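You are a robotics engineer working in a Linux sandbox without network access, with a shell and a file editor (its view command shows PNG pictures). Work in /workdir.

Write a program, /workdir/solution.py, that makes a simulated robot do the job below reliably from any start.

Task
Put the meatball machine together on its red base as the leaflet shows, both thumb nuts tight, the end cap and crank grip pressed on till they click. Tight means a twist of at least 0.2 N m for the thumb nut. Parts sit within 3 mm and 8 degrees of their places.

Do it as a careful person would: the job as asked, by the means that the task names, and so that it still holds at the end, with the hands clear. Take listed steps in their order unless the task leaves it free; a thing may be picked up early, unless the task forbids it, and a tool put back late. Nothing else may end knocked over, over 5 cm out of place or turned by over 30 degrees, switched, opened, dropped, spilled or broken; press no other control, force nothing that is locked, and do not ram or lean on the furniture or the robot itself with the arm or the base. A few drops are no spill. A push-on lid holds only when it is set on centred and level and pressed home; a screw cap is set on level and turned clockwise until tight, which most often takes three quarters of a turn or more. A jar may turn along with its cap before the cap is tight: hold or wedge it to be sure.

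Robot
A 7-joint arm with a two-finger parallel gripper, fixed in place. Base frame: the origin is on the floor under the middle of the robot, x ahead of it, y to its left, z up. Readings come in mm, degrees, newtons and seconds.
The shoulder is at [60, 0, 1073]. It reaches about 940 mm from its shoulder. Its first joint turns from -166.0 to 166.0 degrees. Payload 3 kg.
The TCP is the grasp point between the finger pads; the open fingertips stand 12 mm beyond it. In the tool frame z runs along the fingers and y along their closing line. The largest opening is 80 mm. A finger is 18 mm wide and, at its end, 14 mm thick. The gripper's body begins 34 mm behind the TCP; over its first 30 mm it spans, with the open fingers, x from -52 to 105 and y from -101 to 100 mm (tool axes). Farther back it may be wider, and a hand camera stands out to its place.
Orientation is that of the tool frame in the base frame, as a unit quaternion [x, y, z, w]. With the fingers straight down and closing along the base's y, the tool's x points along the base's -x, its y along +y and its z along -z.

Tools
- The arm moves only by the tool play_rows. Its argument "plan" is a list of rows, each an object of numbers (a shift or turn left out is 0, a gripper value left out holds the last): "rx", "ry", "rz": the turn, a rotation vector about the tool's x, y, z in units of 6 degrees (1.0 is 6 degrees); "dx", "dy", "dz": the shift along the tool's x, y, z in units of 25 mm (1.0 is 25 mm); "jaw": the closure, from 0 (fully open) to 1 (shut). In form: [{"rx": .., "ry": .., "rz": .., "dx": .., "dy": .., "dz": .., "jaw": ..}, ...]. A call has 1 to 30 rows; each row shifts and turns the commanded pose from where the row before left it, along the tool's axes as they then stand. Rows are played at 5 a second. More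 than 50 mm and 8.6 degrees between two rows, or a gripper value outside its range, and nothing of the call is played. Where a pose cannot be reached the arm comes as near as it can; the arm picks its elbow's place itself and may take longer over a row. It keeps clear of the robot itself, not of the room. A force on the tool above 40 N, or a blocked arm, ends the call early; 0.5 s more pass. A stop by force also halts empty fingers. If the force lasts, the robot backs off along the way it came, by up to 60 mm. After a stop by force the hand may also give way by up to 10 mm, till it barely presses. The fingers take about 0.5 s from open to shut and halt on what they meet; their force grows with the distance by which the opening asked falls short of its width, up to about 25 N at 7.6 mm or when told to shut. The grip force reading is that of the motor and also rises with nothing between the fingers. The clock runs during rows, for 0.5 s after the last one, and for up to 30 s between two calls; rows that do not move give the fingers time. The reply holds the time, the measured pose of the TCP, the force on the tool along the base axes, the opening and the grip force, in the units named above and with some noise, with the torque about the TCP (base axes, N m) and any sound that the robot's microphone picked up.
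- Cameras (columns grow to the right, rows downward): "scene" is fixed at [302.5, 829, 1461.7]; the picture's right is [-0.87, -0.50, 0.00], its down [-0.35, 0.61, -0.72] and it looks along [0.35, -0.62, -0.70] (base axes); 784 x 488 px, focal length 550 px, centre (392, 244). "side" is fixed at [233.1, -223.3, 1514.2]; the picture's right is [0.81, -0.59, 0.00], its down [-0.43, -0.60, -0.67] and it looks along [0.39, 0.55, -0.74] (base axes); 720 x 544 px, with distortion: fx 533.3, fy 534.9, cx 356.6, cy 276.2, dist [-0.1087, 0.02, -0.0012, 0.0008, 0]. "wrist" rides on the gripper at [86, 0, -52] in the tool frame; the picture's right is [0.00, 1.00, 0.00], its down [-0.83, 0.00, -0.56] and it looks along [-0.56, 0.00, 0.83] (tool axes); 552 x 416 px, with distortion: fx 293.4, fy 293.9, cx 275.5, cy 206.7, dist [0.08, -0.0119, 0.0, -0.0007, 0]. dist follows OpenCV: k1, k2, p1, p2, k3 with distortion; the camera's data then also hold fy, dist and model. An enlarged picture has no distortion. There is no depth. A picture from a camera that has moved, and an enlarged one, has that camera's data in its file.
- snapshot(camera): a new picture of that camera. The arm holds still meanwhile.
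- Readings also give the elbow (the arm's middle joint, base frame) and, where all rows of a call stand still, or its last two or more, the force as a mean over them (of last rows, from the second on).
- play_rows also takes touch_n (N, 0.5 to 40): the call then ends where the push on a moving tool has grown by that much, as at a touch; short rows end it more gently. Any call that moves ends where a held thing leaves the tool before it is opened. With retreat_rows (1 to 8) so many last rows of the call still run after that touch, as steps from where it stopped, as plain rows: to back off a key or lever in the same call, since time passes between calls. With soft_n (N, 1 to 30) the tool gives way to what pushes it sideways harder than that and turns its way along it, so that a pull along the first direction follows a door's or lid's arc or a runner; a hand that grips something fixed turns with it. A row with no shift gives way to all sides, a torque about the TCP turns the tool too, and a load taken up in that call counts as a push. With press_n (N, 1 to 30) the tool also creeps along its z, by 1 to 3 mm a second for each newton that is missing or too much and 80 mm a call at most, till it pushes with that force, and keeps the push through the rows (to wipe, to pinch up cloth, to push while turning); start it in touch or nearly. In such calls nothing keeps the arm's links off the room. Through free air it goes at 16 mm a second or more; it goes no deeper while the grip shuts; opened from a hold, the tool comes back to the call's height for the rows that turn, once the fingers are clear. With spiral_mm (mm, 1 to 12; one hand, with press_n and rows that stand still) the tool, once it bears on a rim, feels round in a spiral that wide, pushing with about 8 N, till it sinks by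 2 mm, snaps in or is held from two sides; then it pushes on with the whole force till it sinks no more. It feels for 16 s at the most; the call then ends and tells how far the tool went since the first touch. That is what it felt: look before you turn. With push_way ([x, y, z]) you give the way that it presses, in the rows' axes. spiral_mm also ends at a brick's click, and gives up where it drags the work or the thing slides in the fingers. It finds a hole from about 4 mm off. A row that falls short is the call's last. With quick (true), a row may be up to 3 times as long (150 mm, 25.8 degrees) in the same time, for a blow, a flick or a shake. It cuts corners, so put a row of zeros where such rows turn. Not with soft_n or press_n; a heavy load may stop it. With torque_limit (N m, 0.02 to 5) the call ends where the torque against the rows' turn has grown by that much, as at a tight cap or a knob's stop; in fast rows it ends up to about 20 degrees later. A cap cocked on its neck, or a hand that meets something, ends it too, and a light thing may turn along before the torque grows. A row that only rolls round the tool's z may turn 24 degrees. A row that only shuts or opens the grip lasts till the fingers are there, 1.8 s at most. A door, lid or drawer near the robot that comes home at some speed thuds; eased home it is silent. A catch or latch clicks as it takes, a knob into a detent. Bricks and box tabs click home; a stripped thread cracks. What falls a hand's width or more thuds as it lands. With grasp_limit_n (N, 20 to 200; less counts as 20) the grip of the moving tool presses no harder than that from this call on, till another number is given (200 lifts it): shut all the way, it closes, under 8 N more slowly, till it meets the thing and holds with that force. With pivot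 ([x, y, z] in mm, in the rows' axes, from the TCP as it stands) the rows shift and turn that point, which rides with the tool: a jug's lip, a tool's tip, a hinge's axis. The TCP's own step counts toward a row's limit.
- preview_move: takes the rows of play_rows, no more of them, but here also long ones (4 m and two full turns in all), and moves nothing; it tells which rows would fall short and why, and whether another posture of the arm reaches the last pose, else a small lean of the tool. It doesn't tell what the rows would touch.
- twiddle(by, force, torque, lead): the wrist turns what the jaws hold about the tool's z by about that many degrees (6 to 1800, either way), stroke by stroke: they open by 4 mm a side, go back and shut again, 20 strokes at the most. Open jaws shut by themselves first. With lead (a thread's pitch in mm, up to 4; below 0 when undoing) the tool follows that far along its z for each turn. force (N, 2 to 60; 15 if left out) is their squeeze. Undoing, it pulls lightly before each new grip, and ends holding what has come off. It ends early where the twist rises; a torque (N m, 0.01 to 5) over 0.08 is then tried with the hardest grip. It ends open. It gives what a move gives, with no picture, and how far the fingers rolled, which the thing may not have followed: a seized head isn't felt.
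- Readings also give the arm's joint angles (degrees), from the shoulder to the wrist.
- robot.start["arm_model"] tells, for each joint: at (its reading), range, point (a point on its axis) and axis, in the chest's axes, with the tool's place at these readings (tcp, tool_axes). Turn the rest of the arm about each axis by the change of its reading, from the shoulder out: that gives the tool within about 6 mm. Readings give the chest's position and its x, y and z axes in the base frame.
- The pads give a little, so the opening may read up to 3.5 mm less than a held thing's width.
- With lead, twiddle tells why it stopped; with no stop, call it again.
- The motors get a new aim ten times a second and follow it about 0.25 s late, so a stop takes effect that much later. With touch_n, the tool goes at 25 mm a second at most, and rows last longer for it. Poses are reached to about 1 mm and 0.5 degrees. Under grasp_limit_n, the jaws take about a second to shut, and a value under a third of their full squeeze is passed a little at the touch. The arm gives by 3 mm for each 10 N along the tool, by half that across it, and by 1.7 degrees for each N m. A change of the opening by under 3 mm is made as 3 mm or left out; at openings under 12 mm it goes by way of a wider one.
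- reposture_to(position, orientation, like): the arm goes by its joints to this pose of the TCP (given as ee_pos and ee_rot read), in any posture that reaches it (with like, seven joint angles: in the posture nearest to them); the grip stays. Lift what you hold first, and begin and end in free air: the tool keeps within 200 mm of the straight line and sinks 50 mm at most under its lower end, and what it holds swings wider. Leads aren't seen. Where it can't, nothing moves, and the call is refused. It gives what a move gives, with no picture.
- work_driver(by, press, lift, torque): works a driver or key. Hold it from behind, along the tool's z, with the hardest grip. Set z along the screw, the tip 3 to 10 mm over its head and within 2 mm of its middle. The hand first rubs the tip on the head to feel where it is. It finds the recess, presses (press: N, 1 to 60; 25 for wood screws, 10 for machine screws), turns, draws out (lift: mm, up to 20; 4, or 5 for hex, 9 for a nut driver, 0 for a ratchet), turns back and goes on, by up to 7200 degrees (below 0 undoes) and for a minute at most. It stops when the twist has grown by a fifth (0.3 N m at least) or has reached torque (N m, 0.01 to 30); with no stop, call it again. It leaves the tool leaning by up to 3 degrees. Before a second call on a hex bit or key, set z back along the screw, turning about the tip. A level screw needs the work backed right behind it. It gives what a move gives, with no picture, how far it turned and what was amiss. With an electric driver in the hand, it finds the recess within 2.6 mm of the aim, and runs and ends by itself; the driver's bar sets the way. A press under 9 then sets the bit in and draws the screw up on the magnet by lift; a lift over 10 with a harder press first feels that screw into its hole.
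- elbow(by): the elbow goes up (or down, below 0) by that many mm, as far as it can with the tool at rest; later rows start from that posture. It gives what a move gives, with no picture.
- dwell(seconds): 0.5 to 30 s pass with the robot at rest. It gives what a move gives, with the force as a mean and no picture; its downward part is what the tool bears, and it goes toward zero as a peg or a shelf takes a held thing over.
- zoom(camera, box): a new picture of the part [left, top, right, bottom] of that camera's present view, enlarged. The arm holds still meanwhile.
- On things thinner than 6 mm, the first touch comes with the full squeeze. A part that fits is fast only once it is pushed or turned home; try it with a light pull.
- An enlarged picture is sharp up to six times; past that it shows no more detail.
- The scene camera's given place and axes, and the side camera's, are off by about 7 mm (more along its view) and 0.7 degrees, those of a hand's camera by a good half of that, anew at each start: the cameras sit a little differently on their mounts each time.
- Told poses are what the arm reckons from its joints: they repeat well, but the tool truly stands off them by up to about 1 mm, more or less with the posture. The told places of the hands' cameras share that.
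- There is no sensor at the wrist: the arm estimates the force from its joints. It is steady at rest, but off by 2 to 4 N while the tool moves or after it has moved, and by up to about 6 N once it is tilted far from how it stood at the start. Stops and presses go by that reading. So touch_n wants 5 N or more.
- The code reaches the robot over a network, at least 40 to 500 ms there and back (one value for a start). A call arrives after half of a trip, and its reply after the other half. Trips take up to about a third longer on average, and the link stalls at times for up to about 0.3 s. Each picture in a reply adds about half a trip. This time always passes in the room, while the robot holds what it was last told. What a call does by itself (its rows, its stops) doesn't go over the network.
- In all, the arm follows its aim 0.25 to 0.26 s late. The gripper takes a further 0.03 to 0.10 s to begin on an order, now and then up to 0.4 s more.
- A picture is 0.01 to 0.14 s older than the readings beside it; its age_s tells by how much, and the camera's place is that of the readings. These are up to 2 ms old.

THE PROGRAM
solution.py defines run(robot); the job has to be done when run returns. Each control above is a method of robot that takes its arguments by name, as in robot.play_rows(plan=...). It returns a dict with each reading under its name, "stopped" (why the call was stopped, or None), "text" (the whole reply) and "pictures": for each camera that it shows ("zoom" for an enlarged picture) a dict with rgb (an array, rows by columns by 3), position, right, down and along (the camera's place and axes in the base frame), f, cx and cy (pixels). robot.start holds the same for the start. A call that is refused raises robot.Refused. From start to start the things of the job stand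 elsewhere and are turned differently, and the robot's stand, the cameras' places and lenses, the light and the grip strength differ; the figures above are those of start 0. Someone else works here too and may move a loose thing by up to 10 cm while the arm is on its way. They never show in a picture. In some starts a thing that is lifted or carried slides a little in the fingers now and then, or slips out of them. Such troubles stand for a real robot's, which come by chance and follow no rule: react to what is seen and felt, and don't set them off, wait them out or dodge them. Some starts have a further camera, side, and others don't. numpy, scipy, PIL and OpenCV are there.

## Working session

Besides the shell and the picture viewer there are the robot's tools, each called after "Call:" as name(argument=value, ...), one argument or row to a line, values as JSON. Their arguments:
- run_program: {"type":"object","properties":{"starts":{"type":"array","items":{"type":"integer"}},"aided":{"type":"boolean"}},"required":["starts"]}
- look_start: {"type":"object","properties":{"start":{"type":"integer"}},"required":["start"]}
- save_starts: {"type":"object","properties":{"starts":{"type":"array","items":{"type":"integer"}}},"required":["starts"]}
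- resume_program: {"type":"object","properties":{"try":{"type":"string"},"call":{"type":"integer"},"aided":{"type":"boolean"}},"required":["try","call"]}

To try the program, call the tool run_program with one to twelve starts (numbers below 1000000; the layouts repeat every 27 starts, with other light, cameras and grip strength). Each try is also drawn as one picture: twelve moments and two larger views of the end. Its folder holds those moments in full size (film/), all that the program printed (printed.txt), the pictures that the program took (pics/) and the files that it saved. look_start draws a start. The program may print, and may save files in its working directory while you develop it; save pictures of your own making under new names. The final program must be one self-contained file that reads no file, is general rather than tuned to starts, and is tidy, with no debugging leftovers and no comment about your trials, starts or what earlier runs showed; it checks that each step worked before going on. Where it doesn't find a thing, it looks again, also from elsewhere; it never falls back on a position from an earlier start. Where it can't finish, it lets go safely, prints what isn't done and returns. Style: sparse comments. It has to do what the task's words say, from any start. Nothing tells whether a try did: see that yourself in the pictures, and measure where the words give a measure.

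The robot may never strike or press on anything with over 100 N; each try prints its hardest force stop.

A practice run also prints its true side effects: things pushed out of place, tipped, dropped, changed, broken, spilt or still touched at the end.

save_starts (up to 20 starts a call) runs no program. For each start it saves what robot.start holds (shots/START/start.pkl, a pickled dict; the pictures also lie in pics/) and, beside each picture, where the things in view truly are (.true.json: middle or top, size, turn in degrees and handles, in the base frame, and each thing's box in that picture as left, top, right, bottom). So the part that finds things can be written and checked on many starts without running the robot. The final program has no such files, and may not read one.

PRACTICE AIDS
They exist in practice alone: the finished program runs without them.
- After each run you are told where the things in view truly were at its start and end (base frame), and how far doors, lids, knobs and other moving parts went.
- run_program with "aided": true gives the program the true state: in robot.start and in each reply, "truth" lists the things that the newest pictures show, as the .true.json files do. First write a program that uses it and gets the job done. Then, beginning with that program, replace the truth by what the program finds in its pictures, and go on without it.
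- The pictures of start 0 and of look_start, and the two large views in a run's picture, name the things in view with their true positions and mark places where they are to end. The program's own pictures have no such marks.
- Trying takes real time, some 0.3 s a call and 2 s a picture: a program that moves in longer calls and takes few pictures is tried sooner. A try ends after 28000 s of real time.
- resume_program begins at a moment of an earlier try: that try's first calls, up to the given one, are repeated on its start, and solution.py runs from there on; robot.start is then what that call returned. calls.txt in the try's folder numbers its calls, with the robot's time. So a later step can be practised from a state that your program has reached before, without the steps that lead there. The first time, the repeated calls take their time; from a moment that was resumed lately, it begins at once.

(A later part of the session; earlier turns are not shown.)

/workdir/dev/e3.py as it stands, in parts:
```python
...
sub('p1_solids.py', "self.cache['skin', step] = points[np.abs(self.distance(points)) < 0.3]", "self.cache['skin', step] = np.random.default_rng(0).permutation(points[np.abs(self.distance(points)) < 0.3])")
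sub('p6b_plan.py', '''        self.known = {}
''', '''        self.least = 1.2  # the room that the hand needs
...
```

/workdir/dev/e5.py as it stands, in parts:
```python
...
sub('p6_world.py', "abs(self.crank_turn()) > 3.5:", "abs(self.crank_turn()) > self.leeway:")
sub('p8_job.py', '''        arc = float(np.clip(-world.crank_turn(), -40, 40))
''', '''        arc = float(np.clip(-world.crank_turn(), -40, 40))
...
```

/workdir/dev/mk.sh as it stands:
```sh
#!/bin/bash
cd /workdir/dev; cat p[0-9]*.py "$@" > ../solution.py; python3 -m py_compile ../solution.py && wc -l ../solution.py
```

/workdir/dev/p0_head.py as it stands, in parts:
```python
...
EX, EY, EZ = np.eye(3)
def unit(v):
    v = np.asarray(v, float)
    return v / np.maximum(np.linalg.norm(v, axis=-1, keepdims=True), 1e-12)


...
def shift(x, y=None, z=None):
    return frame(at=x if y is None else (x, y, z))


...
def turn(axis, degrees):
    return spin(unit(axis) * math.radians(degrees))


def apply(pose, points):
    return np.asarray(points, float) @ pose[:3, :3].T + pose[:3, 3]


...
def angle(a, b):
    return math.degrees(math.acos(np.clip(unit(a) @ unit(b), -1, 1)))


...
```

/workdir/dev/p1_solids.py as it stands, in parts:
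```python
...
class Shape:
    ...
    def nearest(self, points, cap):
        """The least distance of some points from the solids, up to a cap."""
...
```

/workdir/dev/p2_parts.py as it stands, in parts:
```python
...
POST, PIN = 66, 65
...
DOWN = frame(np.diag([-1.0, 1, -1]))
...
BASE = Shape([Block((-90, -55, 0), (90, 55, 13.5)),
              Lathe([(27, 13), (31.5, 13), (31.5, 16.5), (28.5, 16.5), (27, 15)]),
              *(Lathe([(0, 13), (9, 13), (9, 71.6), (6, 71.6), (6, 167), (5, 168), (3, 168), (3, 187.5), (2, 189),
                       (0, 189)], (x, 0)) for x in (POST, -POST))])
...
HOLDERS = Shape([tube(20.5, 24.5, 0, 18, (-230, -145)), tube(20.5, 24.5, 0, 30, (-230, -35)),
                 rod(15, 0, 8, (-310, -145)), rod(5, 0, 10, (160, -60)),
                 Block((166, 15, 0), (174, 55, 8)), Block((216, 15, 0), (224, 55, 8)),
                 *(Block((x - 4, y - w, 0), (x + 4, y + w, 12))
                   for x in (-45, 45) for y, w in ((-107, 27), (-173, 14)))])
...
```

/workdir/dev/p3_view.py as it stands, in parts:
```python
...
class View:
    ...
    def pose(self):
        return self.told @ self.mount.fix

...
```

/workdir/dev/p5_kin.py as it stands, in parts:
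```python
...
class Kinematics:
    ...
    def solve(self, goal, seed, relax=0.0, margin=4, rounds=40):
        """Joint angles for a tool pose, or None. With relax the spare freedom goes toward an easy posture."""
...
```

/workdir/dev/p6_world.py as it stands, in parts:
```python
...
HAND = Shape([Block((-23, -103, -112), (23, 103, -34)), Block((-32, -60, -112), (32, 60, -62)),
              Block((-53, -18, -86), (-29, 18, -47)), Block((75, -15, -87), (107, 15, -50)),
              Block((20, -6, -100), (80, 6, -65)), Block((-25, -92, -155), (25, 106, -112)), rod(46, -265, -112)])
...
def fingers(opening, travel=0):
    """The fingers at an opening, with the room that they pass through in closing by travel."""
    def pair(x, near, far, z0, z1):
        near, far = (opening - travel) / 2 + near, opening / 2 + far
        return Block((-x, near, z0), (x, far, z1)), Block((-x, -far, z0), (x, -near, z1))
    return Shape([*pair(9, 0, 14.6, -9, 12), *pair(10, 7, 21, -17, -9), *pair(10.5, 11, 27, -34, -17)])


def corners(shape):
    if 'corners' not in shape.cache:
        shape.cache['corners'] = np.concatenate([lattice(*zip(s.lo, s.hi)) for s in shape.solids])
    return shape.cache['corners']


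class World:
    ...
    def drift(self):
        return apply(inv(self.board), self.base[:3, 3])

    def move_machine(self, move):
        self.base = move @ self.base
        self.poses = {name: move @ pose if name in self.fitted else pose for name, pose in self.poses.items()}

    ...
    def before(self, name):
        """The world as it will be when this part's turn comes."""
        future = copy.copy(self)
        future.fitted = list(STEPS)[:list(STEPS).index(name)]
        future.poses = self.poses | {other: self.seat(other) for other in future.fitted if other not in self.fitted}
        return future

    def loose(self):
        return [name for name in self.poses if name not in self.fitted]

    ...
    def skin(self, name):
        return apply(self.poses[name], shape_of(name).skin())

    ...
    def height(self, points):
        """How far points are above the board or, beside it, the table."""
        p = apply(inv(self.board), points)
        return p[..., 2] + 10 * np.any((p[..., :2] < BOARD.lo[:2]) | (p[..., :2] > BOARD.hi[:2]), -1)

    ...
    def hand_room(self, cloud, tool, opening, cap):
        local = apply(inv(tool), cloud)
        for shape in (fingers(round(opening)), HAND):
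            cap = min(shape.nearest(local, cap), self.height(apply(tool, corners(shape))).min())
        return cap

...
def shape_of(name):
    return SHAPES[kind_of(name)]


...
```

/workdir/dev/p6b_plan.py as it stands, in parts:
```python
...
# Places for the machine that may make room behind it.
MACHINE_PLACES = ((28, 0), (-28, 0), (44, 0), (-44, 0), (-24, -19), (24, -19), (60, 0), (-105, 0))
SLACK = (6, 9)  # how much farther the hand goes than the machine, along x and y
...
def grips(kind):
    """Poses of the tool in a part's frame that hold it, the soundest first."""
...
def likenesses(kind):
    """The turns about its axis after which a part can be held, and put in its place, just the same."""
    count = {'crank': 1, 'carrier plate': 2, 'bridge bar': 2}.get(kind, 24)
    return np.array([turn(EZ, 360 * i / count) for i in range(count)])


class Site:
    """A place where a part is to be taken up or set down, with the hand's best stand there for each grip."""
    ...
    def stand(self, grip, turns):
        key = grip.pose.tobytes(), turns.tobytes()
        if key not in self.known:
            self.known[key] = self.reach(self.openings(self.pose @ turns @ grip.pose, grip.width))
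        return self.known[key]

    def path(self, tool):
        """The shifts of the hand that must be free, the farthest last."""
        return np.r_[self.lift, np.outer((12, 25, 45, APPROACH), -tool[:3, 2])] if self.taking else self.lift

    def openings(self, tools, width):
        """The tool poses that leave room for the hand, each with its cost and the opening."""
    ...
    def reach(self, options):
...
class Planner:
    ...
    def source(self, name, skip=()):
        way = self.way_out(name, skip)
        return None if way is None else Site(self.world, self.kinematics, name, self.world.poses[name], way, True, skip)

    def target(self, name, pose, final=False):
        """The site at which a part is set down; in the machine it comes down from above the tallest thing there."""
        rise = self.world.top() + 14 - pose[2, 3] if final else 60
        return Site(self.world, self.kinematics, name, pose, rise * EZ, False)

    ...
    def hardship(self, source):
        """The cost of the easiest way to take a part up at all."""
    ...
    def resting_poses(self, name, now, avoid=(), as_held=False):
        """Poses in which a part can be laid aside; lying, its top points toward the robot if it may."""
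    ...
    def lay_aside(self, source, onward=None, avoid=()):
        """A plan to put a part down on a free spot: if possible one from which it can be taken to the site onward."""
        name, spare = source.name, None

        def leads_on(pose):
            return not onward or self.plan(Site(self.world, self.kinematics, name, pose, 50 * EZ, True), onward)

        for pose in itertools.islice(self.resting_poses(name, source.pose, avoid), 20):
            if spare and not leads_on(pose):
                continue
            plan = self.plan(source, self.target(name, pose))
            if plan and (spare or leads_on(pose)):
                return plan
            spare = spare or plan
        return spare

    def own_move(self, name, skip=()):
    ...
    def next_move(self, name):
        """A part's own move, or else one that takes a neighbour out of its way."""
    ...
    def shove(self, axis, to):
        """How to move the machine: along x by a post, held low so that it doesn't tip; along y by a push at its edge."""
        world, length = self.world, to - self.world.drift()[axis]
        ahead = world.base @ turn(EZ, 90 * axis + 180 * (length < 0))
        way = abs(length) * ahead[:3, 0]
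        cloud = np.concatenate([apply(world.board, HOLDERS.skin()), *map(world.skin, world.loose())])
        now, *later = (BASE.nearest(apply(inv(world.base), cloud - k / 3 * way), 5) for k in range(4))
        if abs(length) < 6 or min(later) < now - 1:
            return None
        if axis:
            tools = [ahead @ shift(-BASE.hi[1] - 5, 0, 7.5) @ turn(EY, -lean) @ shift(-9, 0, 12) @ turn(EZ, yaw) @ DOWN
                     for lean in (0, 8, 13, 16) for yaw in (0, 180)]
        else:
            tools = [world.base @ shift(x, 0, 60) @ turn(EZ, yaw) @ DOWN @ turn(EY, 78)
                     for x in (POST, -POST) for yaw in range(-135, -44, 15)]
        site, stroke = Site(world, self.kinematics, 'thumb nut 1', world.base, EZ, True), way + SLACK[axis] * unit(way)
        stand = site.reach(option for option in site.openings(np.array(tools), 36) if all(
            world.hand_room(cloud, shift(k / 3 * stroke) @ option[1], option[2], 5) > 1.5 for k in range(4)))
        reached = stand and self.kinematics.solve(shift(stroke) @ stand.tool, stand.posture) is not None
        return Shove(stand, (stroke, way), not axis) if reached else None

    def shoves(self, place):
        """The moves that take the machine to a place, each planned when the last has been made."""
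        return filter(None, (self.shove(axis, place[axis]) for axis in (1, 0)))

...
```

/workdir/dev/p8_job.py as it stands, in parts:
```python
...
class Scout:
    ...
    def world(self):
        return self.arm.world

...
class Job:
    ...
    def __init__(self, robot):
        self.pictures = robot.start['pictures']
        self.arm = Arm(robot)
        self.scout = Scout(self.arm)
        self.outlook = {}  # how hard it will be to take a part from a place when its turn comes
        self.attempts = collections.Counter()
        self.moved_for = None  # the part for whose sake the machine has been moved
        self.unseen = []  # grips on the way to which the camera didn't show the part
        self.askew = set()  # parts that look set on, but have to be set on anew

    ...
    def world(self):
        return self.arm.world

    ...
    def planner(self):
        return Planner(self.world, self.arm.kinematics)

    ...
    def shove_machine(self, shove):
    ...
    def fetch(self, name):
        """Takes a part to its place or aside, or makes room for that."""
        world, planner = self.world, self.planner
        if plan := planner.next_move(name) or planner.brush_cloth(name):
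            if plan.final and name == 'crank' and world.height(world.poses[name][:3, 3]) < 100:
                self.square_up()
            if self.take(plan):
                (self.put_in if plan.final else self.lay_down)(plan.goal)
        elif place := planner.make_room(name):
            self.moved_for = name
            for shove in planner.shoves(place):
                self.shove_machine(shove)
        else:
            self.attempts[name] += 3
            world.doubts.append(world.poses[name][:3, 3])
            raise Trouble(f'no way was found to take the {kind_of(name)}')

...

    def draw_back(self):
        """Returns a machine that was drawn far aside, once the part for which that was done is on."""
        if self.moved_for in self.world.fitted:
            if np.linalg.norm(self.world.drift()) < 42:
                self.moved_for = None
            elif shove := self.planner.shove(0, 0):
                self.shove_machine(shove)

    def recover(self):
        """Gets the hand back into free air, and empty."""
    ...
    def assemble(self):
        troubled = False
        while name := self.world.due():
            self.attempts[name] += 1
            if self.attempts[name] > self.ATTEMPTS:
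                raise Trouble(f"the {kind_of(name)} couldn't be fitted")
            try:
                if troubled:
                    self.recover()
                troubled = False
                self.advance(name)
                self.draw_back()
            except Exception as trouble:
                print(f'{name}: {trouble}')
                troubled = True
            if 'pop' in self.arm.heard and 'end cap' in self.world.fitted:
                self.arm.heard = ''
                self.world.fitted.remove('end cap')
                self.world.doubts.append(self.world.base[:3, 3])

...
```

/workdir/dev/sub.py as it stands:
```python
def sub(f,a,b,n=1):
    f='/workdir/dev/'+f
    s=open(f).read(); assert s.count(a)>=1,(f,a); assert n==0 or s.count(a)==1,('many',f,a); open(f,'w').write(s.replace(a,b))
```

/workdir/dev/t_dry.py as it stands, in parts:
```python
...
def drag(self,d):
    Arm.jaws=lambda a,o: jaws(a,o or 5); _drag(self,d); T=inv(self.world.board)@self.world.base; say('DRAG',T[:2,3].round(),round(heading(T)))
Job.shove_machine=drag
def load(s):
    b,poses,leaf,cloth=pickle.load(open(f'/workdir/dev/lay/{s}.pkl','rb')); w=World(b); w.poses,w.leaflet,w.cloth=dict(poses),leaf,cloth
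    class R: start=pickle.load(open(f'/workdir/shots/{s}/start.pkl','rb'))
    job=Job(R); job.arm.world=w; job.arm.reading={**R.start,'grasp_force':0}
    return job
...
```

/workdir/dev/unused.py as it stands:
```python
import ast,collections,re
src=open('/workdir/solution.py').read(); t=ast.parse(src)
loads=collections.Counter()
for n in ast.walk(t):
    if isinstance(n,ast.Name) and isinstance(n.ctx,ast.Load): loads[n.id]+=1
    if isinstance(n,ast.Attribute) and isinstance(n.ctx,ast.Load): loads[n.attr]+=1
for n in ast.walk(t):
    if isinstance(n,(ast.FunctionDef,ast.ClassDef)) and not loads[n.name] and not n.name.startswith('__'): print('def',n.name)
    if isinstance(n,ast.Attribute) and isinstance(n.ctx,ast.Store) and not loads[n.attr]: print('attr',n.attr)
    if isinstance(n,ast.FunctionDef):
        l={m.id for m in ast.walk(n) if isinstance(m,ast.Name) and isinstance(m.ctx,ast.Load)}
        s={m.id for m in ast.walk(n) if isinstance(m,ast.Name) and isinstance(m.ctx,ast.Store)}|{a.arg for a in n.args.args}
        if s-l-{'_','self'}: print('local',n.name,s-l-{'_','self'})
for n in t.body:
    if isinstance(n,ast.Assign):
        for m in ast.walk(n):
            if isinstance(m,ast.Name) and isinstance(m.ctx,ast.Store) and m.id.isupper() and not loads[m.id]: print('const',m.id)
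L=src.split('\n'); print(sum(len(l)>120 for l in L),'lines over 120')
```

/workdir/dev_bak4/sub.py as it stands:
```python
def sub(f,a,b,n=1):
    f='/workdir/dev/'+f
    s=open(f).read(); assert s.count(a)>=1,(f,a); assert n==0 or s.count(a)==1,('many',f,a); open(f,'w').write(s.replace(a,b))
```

```bash
cd /workdir/dev; cat > t_c26.py <<'EOF'
from t_dry import *
job=load(26); w=job.world.before('end cap'); K=job.arm.kinematics; P=Planner(w,K)
name='end cap'
src=P.source(name); print((inv(w.board)@src.pose).round(2), w.height(w.skin(name)).min())
poses=list(itertools.islice(P.resting_poses(name,src.pose),40))
T=[P.target(name,poses[i]) for i in (4,8,14)]
L=likenesses(name)
for g in grips(name):
    tau=angle(g.pose[:3,2],-EZ)
    if 100<tau<165 and g.width==18:
        s=src.stand(g,L); d=[t.stand(g,L) for t in T]
        def low(site):
            tools=site.pose@L@g.pose; o=corners(fingers(18))
            return max(w.height(apply(t,o)).min() for t in tools), max(min(w.height(apply(t,corners(HAND))).min(),w.height(apply(t,o)).min()) for t in tools)
        if s or any(d): print(round(g.cost,1),round(tau),g.pose[:3,3].round(1),'src',s and round(s.cost,1),np.round(low(src),1),'tgt',[x and round(x.cost,1) for x in d],np.round(low(T[0]),1))
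EOF
export OMP_NUM_THREADS=1 OPENBLAS_NUM_THREADS=1; time timeout 300 python3 t_c26.py
```

```text
[[   0.7     0.71    0.03  286.47]
 [   0.71   -0.7     0.04 -229.06]
 [   0.05   -0.01   -1.      5.83]
 [   0.      0.      0.      1.  ]] -0.3827871826581486
3.0 150 [-0.   0.  -0.6] src 2.0 [1.5 1.5] tgt [None, None, None] [ -4.9 -57.2]
3.0 140 [-1.4  0.  -0.4] src 2.5 [1.2 1.2] tgt [None, None, None] [ -4.3 -39.5]
3.0 130 [-2.8  0.  -0.1] src 4.5 [1.2 1.2] tgt [None, None, None] [ -3.3 -18.8]
3.0 150 [ 0.   0.  -0.6] src 2.1 [1.5 1.5] tgt [None, None, None] [ -4.9 -13.5]
3.0 160 [ 1.4  0.  -0.4] src 1.4 [2. 2.] tgt [None, None, None] [ -5.  -71.9]
3.0 140 [7.6 0.  4.7] src None [ -3.6 -12.9] tgt [np.float64(2.4), np.float64(3.0), None] [1.9 1.9]
3.0 160 [-1.4  0.  -0.4] src 1.4 [2. 2.] tgt [None, None, None] [ -5.  -26.2]
3.0 160 [-0.7  0.   0.4] src 2.3 [1.2 1.2] tgt [None, None, None] [ -3.  -70.3]
3.0 160 [0.7 0.  0.4] src 2.3 [1.2 1.2] tgt [None, None, None] [ -3.  -24.2]
3.0 120 [-8.1  0.   4.9] src None [-2.8 -9.6] tgt [np.float64(2.9), np.float64(2.0), np.float64(2.6)] [2.1 2.1]
3.0 120 [8.1 0.  4.9] src None [ -2.8 -51.6] tgt [np.float64(1.5), np.float64(2.0), np.float64(2.6)] [2.1 2.1]
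3.1 130 [7.9 0.  3.5] src None [ -2.1 -31.9] tgt [np.float64(2.0), np.float64(2.5), np.float64(4.6)] [1.8 1.8]
3.1 110 [-7.9  0.   6.9] src None [ -3.7 -23.1] tgt [np.float64(1.9), np.float64(1.1), np.float64(0.9)] [2.5 2.5]
3.1 110 [7.9 0.  6.9] src None [ -3.7 -70.1] tgt [np.float64(0.9), np.float64(1.1), np.float64(0.9)] [2.5 2.5]
3.1 130 [7.9 0.  6.1] src None [ -4.7 -34.5] tgt [np.float64(2.0), np.float64(2.5), np.float64(4.6)] [1.8 1.8]
3.1 110 [-7.9  0.   4.3] src None [ -1.1 -20.5] tgt [np.float64(1.9), np.float64(1.1), np.float64(0.9)] [2.5 2.5]
3.1 110 [7.9 0.  4.3] src None [ -1.1 -67.5] tgt [np.float64(0.9), np.float64(1.1), np.float64(0.9)] [2.5 2.5]
3.1 140 [-1.3  0.  -1.8] src 1.1 [2.6 2.6] tgt [None, None, None] [ -4.4 -39.7]
3.1 120 [-8.1  0.   7.5] src None [ -5.4 -12.2] tgt [np.float64(2.9), np.float64(2.0), np.float64(2.5)] [2.1 2.1]
3.1 120 [8.1 0.  7.5] src None [ -5.4 -54.2] tgt [np.float64(1.5), np.float64(2.0), np.float64(2.5)] [2.1 2.1]
3.2 140 [-4.5  0.  -0.5] src 2.3 [1.4 1.4] tgt [None, None, None] [ -1.2 -36.5]
3.2 140 [-1.4  0.  -3. ] src 0.4 [3.8 3.8] tgt [None, None, None] [ -4.3 -39.5]
3.2 140 [7.6 0.  2.1] src None [ -1.  -10.3] tgt [np.float64(2.4), np.float64(3.0), None] [1.8 1.8]
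3.2 120 [-8.1  0.   2.3] src None [-0.2 -7. ] tgt [np.float64(2.9), np.float64(2.0), np.float64(2.6)] [2.1 2.1]
3.2 120 [8.1 0.  2.3] src None [ -0.2 -49. ] tgt [np.float64(1.5), np.float64(2.0), np.float64(2.6)] [2.1 2.1]
3.2 150 [-1.  0. -2.] src 0.6 [3. 3.] tgt [None, None, None] [ -3.9 -56.3]
3.2 150 [ 1.  0. -2.] src 0.7 [3. 3.] tgt [None, None, None] [ -3.9 -12.5]
3.2 150 [-3.5  0.  -1.2] src 1.2 [2.3 2.3] tgt [None, None, None] [ -1.4 -54.2]
3.2 150 [-0.   0.  -3.2] src 0.2 [4.1 4.1] tgt [None, None, None] [ -4.9 -57.2]
3.2 130 [-2.8  0.  -2.7] src 0.8 [3.8 3.8] tgt [None, None, None] [ -3.3 -18.8]
3.2 150 [ 3.5  0.  -1.2] src 1.2 [2.3 2.3] tgt [None, None, None] [ -1.4 -10. ]
3.2 150 [ 0.   0.  -3.2] src 0.3 [4.1 4.1] tgt [None, None, None] [ -4.9 -13.5]
3.2 110 [-7.9  0.   9.5] src None [ -6.3 -25.7] tgt [np.float64(1.9), np.float64(1.0), np.float64(0.9)] [2.5 2.5]
3.2 110 [7.9 0.  9.5] src None [ -6.3 -72.6] tgt [np.float64(0.9), np.float64(1.1), np.float64(0.9)] [2.5 2.5]
3.2 130 [-1.5  0.  -1.6] src 2.6 [2.8 2.8] tgt [None, None, None] [ -4.6 -20.1]
3.2 160 [-2.4  0.  -1.7] src 0.3 [3.4 3.4] tgt [None, None, None] [ -1.3 -68.8]
3.2 160 [-6.2  0.  -0.3] src 1.1 [2.2 2.2] tgt [None, None, None] [  2.5 -65.5]
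3.2 160 [ 1.4  0.  -3. ] src 0.0 [4.6 4.6] tgt [None, None, None] [ -5. -72.]
3.2 160 [ 2.4  0.  -1.7] src 0.3 [3.4 3.4] tgt [None, None, None] [ -1.3 -22.5]
3.2 160 [-1.4  0.  -3. ] src 0.0 [4.6 4.6] tgt [None, None, None] [ -5.  -26.2]
3.2 160 [ 6.2  0.  -0.3] src 1.1 [2.2 2.2] tgt [None, None, None] [  2.5 -18.7]
3.2 140 [7.6 0.  7.3] src None [ -6.2 -15.5] tgt [np.float64(2.4), np.float64(3.0), None] [1.9 1.9]
3.3 160 [-0.7  0.  -2.2] src 0.1 [3.8 3.8] tgt [None, None, None] [ -3.  -70.3]
3.3 160 [ 0.7  0.  -2.2] src 0.1 [3.8 3.8] tgt [None, None, None] [ -3.  -24.2]
3.3 130 [-5.4  0.  -2.2] src 0.9 [3.4 3.2] tgt [None, None, None] [ -0.7 -16.2]
3.3 130 [7.9 0.  0.9] src None [  0.5 -29.3] tgt [np.float64(2.0), np.float64(2.5), np.float64(4.7)] [1.8 1.8]
3.3 140 [-1.3  0.  -4.4] src 0.3 [5.2 5.2] tgt [None, None, None] [ -4.4 -39.7]
3.3 130 [7.9 0.  8.7] src None [ -7.3 -37.1] tgt [np.float64(2.0), np.float64(2.5), np.float64(4.5)] [1.9 1.9]
3.4 120 [-8.1  0.  -0.3] src None [ 2.4 -4.4] tgt [np.float64(2.9), np.float64(2.0), np.float64(2.7)] [2.1 2.1]
3.4 120 [ 8.1  0.  -0.3] src None [  2.4 -46.4] tgt [np.float64(1.5), np.float64(2.0), np.float64(2.7)] [2.1 2.1]
3.4 120 [-8.1  0.  10.1] src None [ -8.  -14.8] tgt [np.float64(2.8), np.float64(2.0), np.float64(2.5)] [2.1 2.1]
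3.4 120 [ 8.1  0.  10.1] src None [ -8.  -56.8] tgt [np.float64(1.5), np.float64(2.0), np.float64(2.5)] [2.1 2.1]
3.4 140 [-4.5  0.  -3.1] src 0.4 [4. 4.] tgt [None, None, None] [ -1.2 -36.5]
3.4 140 [-7.6  0.  -0.5] src 2.1 [1.6 1.6] tgt [None, None, None] [  1.8 -33.4]
3.4 140 [-1.4  0.  -5.6] src 0.3 [6.4 6.4] tgt [None, None, None] [ -4.3 -39.5]
3.4 140 [ 7.6  0.  -0.5] src None [ 1.6 -7.7] tgt [np.float64(2.4), np.float64(3.0), None] [1.8 1.8]
3.5 150 [-1.   0.  -4.6] src 0.1 [5.6 5.6] tgt [None, None, None] [ -3.9 -56.3]
3.5 150 [ 1.   0.  -4.6] src 0.1 [5.6 5.6] tgt [None, None, None] [ -3.9 -12.5]
3.5 150 [-3.5  0.  -3.8] src 0.1 [4.9 4.9] tgt [None, None, None] [ -1.4 -54.2]
3.5 150 [-7.   0.  -1.8] src 0.6 [3.1 3.1] tgt [None, None, None] [  2.1 -51.1]
3.5 150 [-0.   0.  -5.8] src 0.1 [6.7 6.7] tgt [None, None, None] [ -4.9 -57.2]
3.5 130 [-2.8  0.  -5.3] src 0.6 [6.4 6.4] tgt [None, None, None] [ -3.3 -18.8]
3.5 150 [ 3.5  0.  -3.8] src 0.1 [4.9 4.9] tgt [None, None, None] [ -1.4 -10. ]
3.5 150 [ 0.   0.  -5.8] src 0.1 [6.7 6.7] tgt [None, None, None] [ -4.9 -13.5]
3.5 150 [ 7.   0.  -1.8] src 0.9 [3.1 3.1] tgt [None, None, None] [ 2.1 -6.6]
3.5 130 [-1.5  0.  -4.2] src 0.6 [5.4 5.4] tgt [None, None, None] [ -4.6 -20.1]
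3.6 160 [-2.4  0.  -4.3] src 0.0 [6. 6.] tgt [None, None, None] [ -1.3 -68.8]
3.6 160 [-6.2  0.  -2.9] src 0.0 [4.8 4.8] tgt [None, None, None] [  2.5 -65.5]
3.6 160 [ 1.4  0.  -5.6] src 0.0 [7.2 7.2] tgt [None, None, None] [ -5. -72.]
3.6 160 [ 2.4  0.  -4.3] src 0.0 [6. 6.] tgt [None, None, None] [ -1.3 -22.5]
3.6 160 [-1.4  0.  -5.6] src 0.0 [7.2 7.2] tgt [None, None, None] [ -5.  -26.2]
3.6 160 [ 6.2  0.  -2.9] src 0.0 [4.8 4.8] tgt [None, None, None] [  2.5 -18.7]
3.6 110 [-7.9  0.  12.1] src None [ -8.9 -28.3] tgt [np.float64(1.8), np.float64(1.0), np.float64(0.9)] [2.5 2.5]
3.6 110 [ 7.9  0.  12.1] src None [ -8.9 -75.2] tgt [np.float64(0.9), np.float64(1.0), np.float64(0.9)] [2.5 2.5]
3.6 160 [-0.7  0.  -4.8] src 0.0 [6.4 6.4] tgt [None, None, None] [ -3.  -70.3]
3.6 160 [ 0.7  0.  -4.8] src 0.0 [6.4 6.4] tgt [None, None, None] [ -3.  -24.2]
3.7 140 [-1.3  0.  -7. ] src 0.3 [7.8 7.8] tgt [None, None, None] [ -4.4 -39.7]
3.7 130 [-5.4  0.  -4.8] src 0.6 [6.  5.8] tgt [None, None, None] [ -0.7 -16.2]
3.7 130 [-7.9  0.  -1.7] src 1.4 [3.1 2.6] tgt [None, None, None] [  1.8 -13.7]
3.7 130 [ 7.9  0.  -1.7] src None [  3.1 -26.7] tgt [np.float64(2.0), np.float64(2.5), np.float64(4.7)] [1.8 1.8]
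3.8 120 [-8.1  0.  -2.9] src None [ 5.  -1.8] tgt [np.float64(2.9), np.float64(2.0), np.float64(2.7)] [2.1 2.1]
3.8 120 [ 8.1  0.  -2.9] src None [  5.  -43.8] tgt [np.float64(1.5), np.float64(2.0), np.float64(2.7)] [2.1 2.1]
3.9 120 [-6.1  0.  -6.4] src 2.0 [8.3 1.6] tgt [None, None, None] [0.1 0.1]
3.9 140 [-4.5  0.  -5.7] src 0.3 [6.6 6.6] tgt [None, None, None] [ -1.2 -36.5]
3.9 140 [-7.6  0.  -3.1] src 0.3 [4.2 4.2] tgt [None, None, None] [  1.8 -33.4]
3.9 140 [-1.4  0.  -8.2] src 0.3 [9. 9.] tgt [None, None, None] [ -4.3 -39.5]
3.9 140 [ 7.6  0.  -3.1] src None [ 4.2 -5.1] tgt [np.float64(2.4), np.float64(3.0), None] [1.8 1.8]
3.9 150 [-1.   0.  -7.2] src 0.1 [8.2 8.2] tgt [None, None, None] [ -3.9 -56.3]
3.9 150 [ 1.   0.  -7.2] src 0.1 [8.2 8.2] tgt [None, None, None] [ -3.9 -12.5]
4.0 130 [-2.8  0.  -7.9] src 0.6 [9. 9.] tgt [None, None, None] [ -3.3 -18.8]
4.0 130 [-1.5  0.  -6.8] src 0.6 [8. 8.] tgt [None, None, None] [ -4.6 -20.1]
4.2 160 [-2.4  0.  -6.9] src 0.0 [8.6 8.6] tgt [None, None, None] [ -1.3 -68.8]
4.2 160 [-6.2  0.  -5.5] src 0.0 [7.4 7.4] tgt [None, None, None] [  2.5 -65.5]
4.2 160 [ 1.4  0.  -8.2] src 0.0 [9.8 9.8] tgt [None, None, None] [ -5. -72.]
4.2 150 [-3.5  0.  -6.4] src 0.1 [7.5 7.5] tgt [None, None, None] [ -1.4 -54.2]
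4.2 150 [-7.   0.  -4.4] src 0.1 [5.6 5.6] tgt [None, None, None] [  2.1 -51.1]
4.2 150 [-0.   0.  -8.4] src 0.1 [9.3 9.3] tgt [None, None, None] [ -4.9 -57.2]
4.2 150 [ 3.5  0.  -6.4] src 0.1 [7.5 7.5] tgt [None, None, None] [ -1.4 -10. ]
4.2 150 [ 0.   0.  -8.4] src 0.1 [9.3 9.3] tgt [None, None, None] [ -4.9 -13.5]
4.2 150 [ 7.   0.  -4.4] src 0.1 [5.6 5.6] tgt [None, None, None] [ 2.1 -6.6]
4.2 160 [ 2.4  0.  -6.9] src 0.0 [8.6 8.6] tgt [None, None, None] [ -1.3 -22.5]
4.2 160 [-1.4  0.  -8.2] src 0.0 [9.8 9.8] tgt [None, None, None] [ -5.  -26.2]
4.2 160 [ 6.2  0.  -5.5] src 0.0 [7.4 7.4] tgt [None, None, None] [  2.5 -18.7]
4.2 160 [-0.7  0.  -7.4] src 0.0 [9. 9.] tgt [None, None, None] [ -3.  -70.3]
4.2 160 [ 0.7  0.  -7.4] src 0.0 [9. 9.] tgt [None, None, None] [ -3.  -24.2]
4.3 120 [-4.1  0.  -7.3] src 2.0 [9.3 2.4] tgt [None, None, None] [-1.9 -1.9]
4.4 130 [-5.4  0.  -7.4] src 0.6 [8.6 8.4] tgt [None, None, None] [ -0.7 -16.2]
4.4 130 [-7.9  0.  -4.3] src 0.6 [5.7 5.2] tgt [None, None, None] [  1.8 -13.7]
4.4 130 [ 7.9  0.  -4.3] src None [  5.7 -24.1] tgt [np.float64(2.0), np.float64(2.5), np.float64(4.8)] [1.8 1.8]
4.5 120 [-8.1  0.  -5.5] src None [7.6 0.8] tgt [np.float64(2.9), np.float64(2.0), np.float64(2.7)] [2.1 2.1]
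4.5 120 [ 8.1  0.  -5.5] src None [  7.6 -41.2] tgt [np.float64(1.5), np.float64(2.0), np.float64(2.7)] [2.1 2.1]
real	0m4.806s
user	0m4.730s
sys	0m0.064s
```

```bash
cd /workdir/dev; python3 - <<'EOF'
from sub import sub
sub('p6b_plan.py', """        for pose in itertools.islice(self.resting_poses(name, source.pose, avoid), 20):
            if spare and not leads_on(pose):
                continue
            plan = self.plan(source, self.target(name, pose))
            if plan and (spare or leads_on(pose)):
                return plan
            spare = spare or plan
        return spare
""", """        poses = list(itertools.islice(self.resting_poses(name, source.pose, avoid), 20))
        for height in (0, 4):  # if the fingers are in the way, it is let go just above the board
            for pose in [] if spare else poses:
                if spare and not leads_on(pose):
                    continue
                plan = self.plan(source, self.target(name, shift(height * EZ) @ pose))
                if plan and (spare or leads_on(pose)):
                    return plan
                spare = spare or plan
        return spare
""")
sub('p6b_plan.py', "(24, -19), (60, 0), (-105, 0))", "(24, -19))")
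sub('p6b_plan.py', '"""How to move the machine: along x by a post, held low so that it doesn\'t tip; along y by a push at its edge."""', '"""How to move the machine: along x by a post, held low so as not to tip it; along y by pushing its edge."""')
sub('p8_job.py', """        self.moved_for = None  # the part for whose sake the machine has been moved
""", "")
sub('p8_job.py', """            self.moved_for = name
""", "")
sub('p8_job.py', """    def draw_back(self):
        \"\"\"Returns a machine that was drawn far aside, once the part for which that was done is on.\"\"\"
        if self.moved_for in self.world.fitted:
            if np.linalg.norm(self.world.drift()) < 42:
                self.moved_for = None
            elif shove := self.planner.shove(0, 0):
                self.shove_machine(shove)

""", "")
sub('p8_job.py', """                self.draw_back()
""", "")
EOF
./mk.sh; python3 unused.py; export OMP_NUM_THREADS=1 OPENBLAS_NUM_THREADS=1; (timeout 900 python3 t_dry.py 26 > /tmp/d1.txt 2>&1 &); timeout 550 python3 t_dry.py 23 1; cat /tmp/d1.txt
```

```text
2434 ../solution.py
0 lines over 120
catch cup: no way was found to take the bearing bush
catch cup: no way was found to take the bearing bush
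bearing bush: no way was found to take the bearing bush
bearing bush: no way was found to take the bearing bush
bearing bush: no way was found to take the bearing bush
23 FAIL 370s ASIDE-pindle 8.4w39.2 tchcup 0.7 rplate 2.2 nozzle 2.3 eplate 4.5 barrel 0.6 pindle 6.6 hopper 4.5 dgebar 2.5 STOP the bearing bush couldn't be fitted
```

```bash
cat /tmp/d1.txt; pgrep -fa t_dry; cd /workdir/dev; diff <(sed -n '/^class Planner/,/^# ---/p' final_v3.txt) <(sed -n '/^class Planner/,$p' p6b_plan.py) | head -150
```

```text
catch cup: the fingers didn't get the post
catch cup: the fingers didn't get the post
catch cup: the fingers didn't get the post
catch cup: the fingers didn't get the post
catch cup: the fingers didn't get the post
bearing bush: no way was found to take the bearing bush
bearing bush: no way was found to take the bearing bush
bearing bush: no way was found to take the bearing bush
bearing bush: no way was found to take the bearing bush
26 FAIL 824s ASIDE-nkgrip 7.4 tchcup 0.7 rplate 2.2 nozzle 1.5 eplate 4.2 barrel 0.6 ASIDE-pindle 3.3 pindle 6.3 hopper 4.4 dgebar 2.5 STOP the bearing bush couldn't be fitted
67c67
<         cloud = np.r_[cloud[self.world.height(cloud) > 3], np.reshape(avoid, (-1, 3))]
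---
>         cloud = np.r_[cloud[self.world.height(cloud) > 3], np.reshape(avoid, (-1, 3)) + 300 * EZ]
83c83
<         tilts = sorted(STANCES.get(kind, (0,)), key=lambda tilt: abs(tilt - angle(now[:3, 2], EZ)) > 70)
---
>         tilts = sorted(STANCES.get(kind, (0,)), key=lambda tilt: max(70, abs(tilt - angle(now[:3, 2], EZ))))
102,108c102,110
<         for pose in itertools.islice(self.resting_poses(name, source.pose, avoid), 14):
<             if spare and not leads_on(pose):
<                 continue
<             plan = self.plan(source, self.target(name, pose))
<             if plan and (spare or leads_on(pose)):
<                 return plan
<             spare = spare or plan
---
>         poses = list(itertools.islice(self.resting_poses(name, source.pose, avoid), 20))
>         for height in (0, 4):  # if the fingers are in the way, it is let go just above the board
>             for pose in [] if spare else poses:
>                 if spare and not leads_on(pose):
>                     continue
>                 plan = self.plan(source, self.target(name, shift(height * EZ) @ pose))
>                 if plan and (spare or leads_on(pose)):
>                     return plan
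>                 spare = spare or plan
111,113c113,115
<     def next_move(self, name):
<         """The plan that takes a part to its goal, or aside if it isn't due yet; else one that makes way for that."""
<         source, skin, plan = self.source(name), self.world.skin(name), None
---
>     def own_move(self, name, skip=()):
>         """The plan that takes a part to its goal; failing that, or if it isn't due yet, aside."""
>         source, plan = self.source(name, skip), None
118c120,124
<         if plan := plan or self.can_take(source) and self.lay_aside(source, target):
---
>         return plan or self.can_take(source) and self.lay_aside(source, target)
> 
>     def next_move(self, name):
>         """A part's own move, or else one that takes a neighbour out of its way."""
>         if plan := self.own_move(name):
119a126
>         skin = self.world.skin(name)
124c131
<             if self.can_take(self.source(name, some)):
---
>             if self.can_take(self.source(name, some)) and self.own_move(name, some):
141,143c148,152
<     def shove(self, stand, path, by_post):
<         """A move of the machine by the last shift of a path, if that is worth while and nothing is in the way."""
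<         world, way = self.world, path[-1]
---
>     def shove(self, axis, to):
>         """How to move the machine: along x by a post, held low so as not to tip it; along y by pushing its edge."""
>         world, length = self.world, to - self.world.drift()[axis]
>         ahead = world.base @ turn(EZ, 90 * axis + 180 * (length < 0))
>         way = abs(length) * ahead[:3, 0]
145,146c154,155
<         room = min(BASE.nearest(apply(inv(world.base), cloud - k * way), 5) for k in (1 / 3, 2 / 3, 1))
<         if not stand or room < 4 or np.linalg.norm(way) < 6:
---
>         now, *later = (BASE.nearest(apply(inv(world.base), cloud - k / 3 * way), 5) for k in range(4))
>         if abs(length) < 6 or min(later) < now - 1:
148,170c157,171
<         reached = self.kinematics.solve(shift(way) @ stand.tool, stand.posture) is not None
<         return Shove(stand, path, by_post) if reached else None
< 
<     def drag(self, x):
<         """How to draw the machine lengthwise to x, by the top of the leading post."""
<         world, length = self.world, x - self.world.drift()[0]
<         nut, way = 'thumb nut 1' if length > 0 else 'thumb nut 2', length * world.base[:3, 0]
<         site = Site(world, self.kinematics, nut, world.seat(nut), 40 * EZ, False)
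<         stand = site.stand(Grip(0, shift(0, 0, 15.5) @ DOWN, 25), likenesses('thumb nut'))
<         return self.shove(stand, (2 * EZ, 2 * EZ + way, way), True)
< 
<     def push(self, y, name):
<         """How to push the machine away from a part to y, with the open fingertips at the base's far edge."""
<         world, back = self.world, self.world.base[:3, 1]
<         way = min(0, y - world.drift()[1]) * back
<         tools = np.array([world.base @ shift(0, BASE.hi[1] + 5, 7.5) @ turn(EX, -lean) @ shift(0, 9, 12)
<                           @ turn(EZ, yaw) @ DOWN for lean in (0, 8, 13, 16) for yaw in (90, -90)])
<         site = Site(world, self.kinematics, name, world.poses[name], 40 * EZ, False)
<         return self.shove(site.reach(site.openings(tools, 40)), (way - 5 * back, way), False)
< 
<     def shoves(self, name, x, y):
<         """The moves that take the machine to a place for a part's sake, each planned when the last has been made."""
<         return filter(None, (plan() for plan in (lambda: self.push(y, name), lambda: self.drag(x))))
---
>         if axis:
>             tools = [ahead @ shift(-BASE.hi[1] - 5, 0, 7.5) @ turn(EY, -lean) @ shift(-9, 0, 12) @ turn(EZ, yaw) @ DOWN
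>                      for lean in (0, 8, 13, 16) for yaw in (0, 180)]
>         else:
>             tools = [world.base @ shift(x, 0, 60) @ turn(EZ, yaw) @ DOWN @ turn(EY, 78)
>                      for x in (POST, -POST) for yaw in range(-135, -44, 15)]
>         site, stroke = Site(world, self.kinematics, 'thumb nut 1', world.base, EZ, True), way + SLACK[axis] * unit(way)
>         stand = site.reach(option for option in site.openings(np.array(tools), 36) if all(
>             world.hand_room(cloud, shift(k / 3 * stroke) @ option[1], option[2], 5) > 1.5 for k in range(4)))
>         reached = stand and self.kinematics.solve(shift(stroke) @ stand.tool, stand.posture) is not None
>         return Shove(stand, (stroke, way), not axis) if reached else None
> 
>     def shoves(self, place):
>         """The moves that take the machine to a place, each planned when the last has been made."""
>         return filter(None, (self.shove(axis, place[axis]) for axis in (1, 0)))
176c177
<             for shove in after.shoves(name, *place):
---
>             for shove in after.shoves(place):
183d183
< # ---------------------------------------------------------------- moving and looking
```

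```bash
cd /workdir/dev; sed -i 's/jaws(a,o or 5); _drag/jaws(a,o or 17); _drag/' t_dry.py; cat > t_c23.py <<'EOF'
from t_dry import *
lay=int(sys.argv[1])
job=load(lay); w=job.world; K=job.arm.kinematics; P=Planner(w,K)
for n in w.poses:
    T=inv(w.board)@w.poses[n]; print(n, apply(T,shape_of(n).middle).round(), round(angle(T[:3,2],EZ)))
print('shoulder',apply(inv(w.board),K.shoulder).round())
if lay==23: w.poses['feed spindle']=P.next_move('feed spindle').goal
name='bearing bush'
print('now',P.hardship(P.source(name)))
for place in ((28,0),(-28,0),(44,0),(-44,0),(0,-19),(-24,-19),(24,-19),(40,-19),(-40,-19),(60,0),(-105,0)):
    t=time.time()
    after = Planner(copy.copy(w), K); done=[]
    for shove in after.shoves(place):
        after.world.move_machine(shift(shove.path[-1])); done.append(shove.by_post)
    ideal=Planner(copy.copy(w),K); ideal.world.move_machine(shift(w.base[:3,:3]@(*place,0)))
    print(place,done,after.world.drift().round(),'hard',round(after.hardship(after.source(name)),1),'ideal',round(ideal.hardship(ideal.source(name)),1),'%.0fs'%(time.time()-t),flush=True)
EOF
export OMP_NUM_THREADS=1 OPENBLAS_NUM_THREADS=1; (timeout 200 python3 t_c23.py 26 > /tmp/d2.txt 2>&1 &) ; timeout 200 python3 t_c23.py 23; sleep 5; cat /tmp/d2.txt
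```

```text
hopper [-190.   83.   16.] 0
die plate [-338. -134.   12.] 13
nozzle [-335.  -32.   16.] 0
barrel [-183.  -29.   25.] 0
bearing bush [ 21. 155.   1.] 91
thumb nut 1 [103.  84.   6.] 0
thumb nut 2 [ 122. -139.    7.] 0
end cap [ 293. -168.    7.] 0
crank grip [271. -96.   9.] 88
crank [177.  89.  16.] 0
carrier plate [   0. -107.   16.] 0
bridge bar [   0. -173.   15.] 0
feed spindle [-46.  28.  31.] 102
catch cup [-132. -127.   16.] 0
shoulder [ 202. -634.  322.]
now inf
(28, 0) [True] [28.  0.  0.] hard inf ideal inf 4s
(-28, 0) [True] [-28.  -0.   0.] hard inf ideal inf 3s
(44, 0) [True] [44. -0.  0.] hard inf ideal inf 4s
(-44, 0) [True] [-44.  -0.   0.] hard inf ideal inf 3s
(0, -19) [False] [  0. -19.   0.] hard inf ideal inf 4s
(-24, -19) [False] [  0. -19.   0.] hard inf ideal 5.4 3s
(24, -19) [False, True] [ 24. -19.   0.] hard inf ideal inf 4s
(40, -19) [False, True] [ 40. -19.   0.] hard inf ideal inf 4s
(-40, -19) [False] [  0. -19.   0.] hard inf ideal 5.7 3s
(60, 0) [True] [60. -0.  0.] hard inf ideal inf 4s
(-105, 0) [] [ 0. -0.  0.] hard inf ideal 5.0 3s
hopper [-170.   50.   16.] 0
die plate [-222. -218.    3.] 14
nozzle [-301.  -61.   17.] 0
barrel [-150.  -45.   26.] 0
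catch cup [-150. -145.   16.] 0
bearing bush [12. 93. 11.] 0
thumb nut 1 [162. 106.   6.] 0
thumb nut 2 [222.  -6.   6.] 0
end cap [ 287. -229.   -2.] 177
crank grip [110. 100.  10.] 86
crank [263.  81.  16.] 5
feed spindle [-140.  -83.   15.] 102
carrier plate [  -0. -107.   16.] 0
bridge bar [  -0. -173.   15.] 0
shoulder [ 151. -682.  323.]
now inf
(28, 0) [True] [28.  0.  0.] hard 5.0 ideal 5.0 9s
(-28, 0) [True] [-28.   0.   0.] hard inf ideal inf 8s
(44, 0) [True] [44.  0.  0.] hard 4.7 ideal 4.7 8s
(-44, 0) [] [0. 0. 0.] hard inf ideal inf 9s
```

```bash
cd /workdir/dev; cat /tmp/d2.txt | tail -12; cat > t_c23.py <<'EOF'
from t_dry import *
job=load(23); w=job.world; K=job.arm.kinematics; P=Planner(w,K)
w.poses['feed spindle']=P.next_move('feed spindle').goal
print(apply(inv(w.board)@w.poses['feed spindle'],[(0,0,0),(0,0,120)]).round())
for dy in (0,-19):
  a=copy.copy(w); a.move_machine(shift(dy*w.base[:3,1])); world=a
  for length in (-24,-40):
    ahead = world.base @ turn(EZ, 180 * (length < 0)); way = abs(length) * ahead[:3, 0]
    cloud = np.concatenate([apply(world.board, HOLDERS.skin()), *map(world.skin, world.loose())])
    print(dy,length,'base room',[round(BASE.nearest(apply(inv(world.base), cloud - k / 3 * way), 5),1) for k in range(4)])
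    tools = [world.base @ shift(x, 0, 60) @ turn(EZ, yaw) @ DOWN @ turn(EY, 78) for x in (POST, -POST) for yaw in range(-135, -44, 15)]
    site, stroke = Site(world, K, 'thumb nut 1', world.base, EZ, True), way + 6 * unit(way)
    for o in site.openings(np.array(tools), 36):
        s=site.reach([o]); T=inv(world.base)@o[1]
        print('  ',T[:3,3].round(),T[:3,2].round(2),o[2],[round(world.hand_room(cloud, shift(k / 3 * stroke) @ o[1], o[2], 5),1) for k in range(4)],s and round(s.cost,1), s and K.solve(shift(stroke) @ s.tool, s.posture) is not None)
EOF
export OMP_NUM_THREADS=1 OPENBLAS_NUM_THREADS=1; timeout 200 python3 t_c23.py
```

```text
crank [263.  81.  16.] 5
feed spindle [-140.  -83.   15.] 102
carrier plate [  -0. -107.   16.] 0
bridge bar [  -0. -173.   15.] 0
shoulder [ 151. -682.  323.]
now inf
(28, 0) [True] [28.  0.  0.] hard 5.0 ideal 5.0 9s
(-28, 0) [True] [-28.   0.   0.] hard inf ideal inf 8s
(44, 0) [True] [44.  0.  0.] hard 4.7 ideal 4.7 8s
(-44, 0) [] [0. 0. 0.] hard inf ideal inf 9s
(0, -19) [] [0. 0. 0.] hard inf ideal 4.8 12s
(-24, -19) [True] [-24.  -0.   0.] hard inf ideal 5.0 12s
[[255.  37.  29.]
 [325. -57.   5.]]
0 -24 base room [np.float64(5.0), np.float64(5.0), np.float64(5.0), np.float64(5.0)]
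   [66. -0. 60.] [ 0.49  0.85 -0.21] 50 [np.float64(2.8), np.float64(2.9), np.float64(2.7), np.float64(2.9)] 6.1 True
   [66. -0. 60.] [ 0.49  0.85 -0.21] 44 [np.float64(2.8), np.float64(2.9), np.float64(2.7), np.float64(2.9)] 6.6 True
   [66. -0. 60.] [ 0.49  0.85 -0.21] 41 [np.float64(2.8), np.float64(2.9), np.float64(2.7), np.float64(2.9)] 8.1 True
   [66. -0. 60.] [ 0.    0.98 -0.21] 50 [np.float64(2.4), np.float64(2.4), np.float64(2.4), np.float64(2.4)] 8.8 True
   [66. -0. 60.] [ 0.    0.98 -0.21] 44 [np.float64(2.4), np.float64(2.4), np.float64(2.4), np.float64(2.4)] 9.3 True
   [66. -0. 60.] [ 0.    0.98 -0.21] 41 [np.float64(2.4), np.float64(2.4), np.float64(2.4), np.float64(2.4)] 10.8 True
   [66. -0. 60.] [-0.49  0.85 -0.21] 50 [np.float64(5.0), np.float64(2.9), np.float64(2.8), np.float64(2.9)] 6.2 True
   [66. -0. 60.] [-0.49  0.85 -0.21] 44 [np.float64(5.0), np.float64(2.9), np.float64(2.8), np.float64(2.9)] 6.7 True
   [66. -0. 60.] [-0.49  0.85 -0.21] 41 [np.float64(5.0), np.float64(2.9), np.float64(2.8), np.float64(2.9)] 8.2 True
   [66. -0. 60.] [-0.69  0.69 -0.21] 50 [np.float64(5.0), np.float64(5.0), np.float64(5.0), np.float64(5.0)] 4.6 True
   [-66.  -0.  60.] [-0.49  0.85 -0.21] 50 [np.float64(2.7), np.float64(2.7), np.float64(2.8), np.float64(2.7)] 9.8 False
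   [-66.  -0.  60.] [-0.49  0.85 -0.21] 44 [np.float64(2.7), np.float64(2.7), np.float64(2.8), np.float64(2.7)] 10.3 False
   [-66.  -0.  60.] [-0.49  0.85 -0.21] 41 [np.float64(2.7), np.float64(2.7), np.float64(2.8), np.float64(2.7)] 11.8 False
0 -40 base room [np.float64(5.0), np.float64(5.0), np.float64(5.0), np.float64(5.0)]
   [66. -0. 60.] [ 0.49  0.85 -0.21] 50 [np.float64(2.8), np.float64(2.9), np.float64(2.9), np.float64(2.8)] 6.1 True
   [66. -0. 60.] [ 0.49  0.85 -0.21] 44 [np.float64(2.8), np.float64(2.9), np.float64(2.9), np.float64(2.8)] 6.6 True
   [66. -0. 60.] [ 0.49  0.85 -0.21] 41 [np.float64(2.8), np.float64(2.9), np.float64(2.9), np.float64(2.8)] 8.1 True
   [66. -0. 60.] [ 0.    0.98 -0.21] 50 [np.float64(2.4), np.float64(2.4), np.float64(2.4), np.float64(2.3)] 8.8 True
   [66. -0. 60.] [ 0.    0.98 -0.21] 44 [np.float64(2.4), np.float64(2.4), np.float64(2.4), np.float64(2.3)] 9.3 True
   [66. -0. 60.] [ 0.    0.98 -0.21] 41 [np.float64(2.4), np.float64(2.4), np.float64(2.4), np.float64(2.3)] 10.8 True
   [66. -0. 60.] [-0.49  0.85 -0.21] 50 [np.float64(5.0), np.float64(3.0), np.float64(2.9), np.float64(2.8)] 6.2 True
   [66. -0. 60.] [-0.49  0.85 -0.21] 44 [np.float64(5.0), np.float64(3.0), np.float64(2.9), np.float64(2.8)] 6.7 True
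   [66. -0. 60.] [-0.49  0.85 -0.21] 41 [np.float64(5.0), np.float64(3.0), np.float64(2.9), np.float64(2.8)] 8.2 True
   [66. -0. 60.] [-0.69  0.69 -0.21] 50 [np.float64(5.0), np.float64(5.0), np.float64(5.0), np.float64(5.0)] 4.6 True
   [-66.  -0.  60.] [-0.49  0.85 -0.21] 50 [np.float64(2.7), np.float64(2.7), np.float64(2.7), np.float64(3.4)] 9.8 False
   [-66.  -0.  60.] [-0.49  0.85 -0.21] 44 [np.float64(2.7), np.float64(2.7), np.float64(2.7), np.float64(3.4)] 10.3 False
   [-66.  -0.  60.] [-0.49  0.85 -0.21] 41 [np.float64(2.7), np.float64(2.7), np.float64(2.7), np.float64(3.4)] 11.8 False
-19 -24 base room [np.float64(5.0), np.float64(5.0), np.float64(5.0), np.float64(5.0)]
   [66.  0. 60.] [-0.69  0.69 -0.21] 50 [np.float64(5.0), np.float64(5.0), np.float64(1.0), np.float64(-0.0)] 4.6 True
-19 -40 base room [np.float64(5.0), np.float64(5.0), np.float64(5.0), np.float64(5.0)]
   [66.  0. 60.] [-0.69  0.69 -0.21] 50 [np.float64(5.0), np.float64(4.3), np.float64(0.1), np.float64(0.1)] 4.6 True
```

```bash
cd /workdir/dev; python3 - <<'EOF'
from sub import sub
sub('p6b_plan.py', "for axis in (1, 0)))", "for axis in (0, 1)))")
EOF
export OMP_NUM_THREADS=1 OPENBLAS_NUM_THREADS=1; (timeout 500 python3 t_dry.py 26 > /tmp/d1.txt 2>&1 &); timeout 500 python3 t_dry.py 23; sleep 20; cat /tmp/d1.txt
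```

```text
23 ok 178s ASIDE-pindle 8.4w39.2 DRAG [-24.  -0.] 0 DRAG [-24. -19.] 0 ASIDE-ngbush 5.4 tchcup 0.7 rplate 2.2 nozzle 2.3 eplate 4.5 barrel 0.6 pindle 6.6 hopper 4.5 dgebar 2.6 ngbush 6.3 ASIDE-nut1 2.0 nut1 1.6 nut2 1.6 crank 3.2 endcap 1.5 nkgrip 5.3
```

```bash
cd /workdir; ls -d */ | head -20; ls -ld --time-style=full-iso tries/* 2>/dev/null | tail -14; cat /tmp/d1.txt
```

```text
__pycache__/
dev/
dev_bak1/
dev_bak2/
dev_bak3/
dev_bak4/
pics/
runs/
shots/
start0/
```

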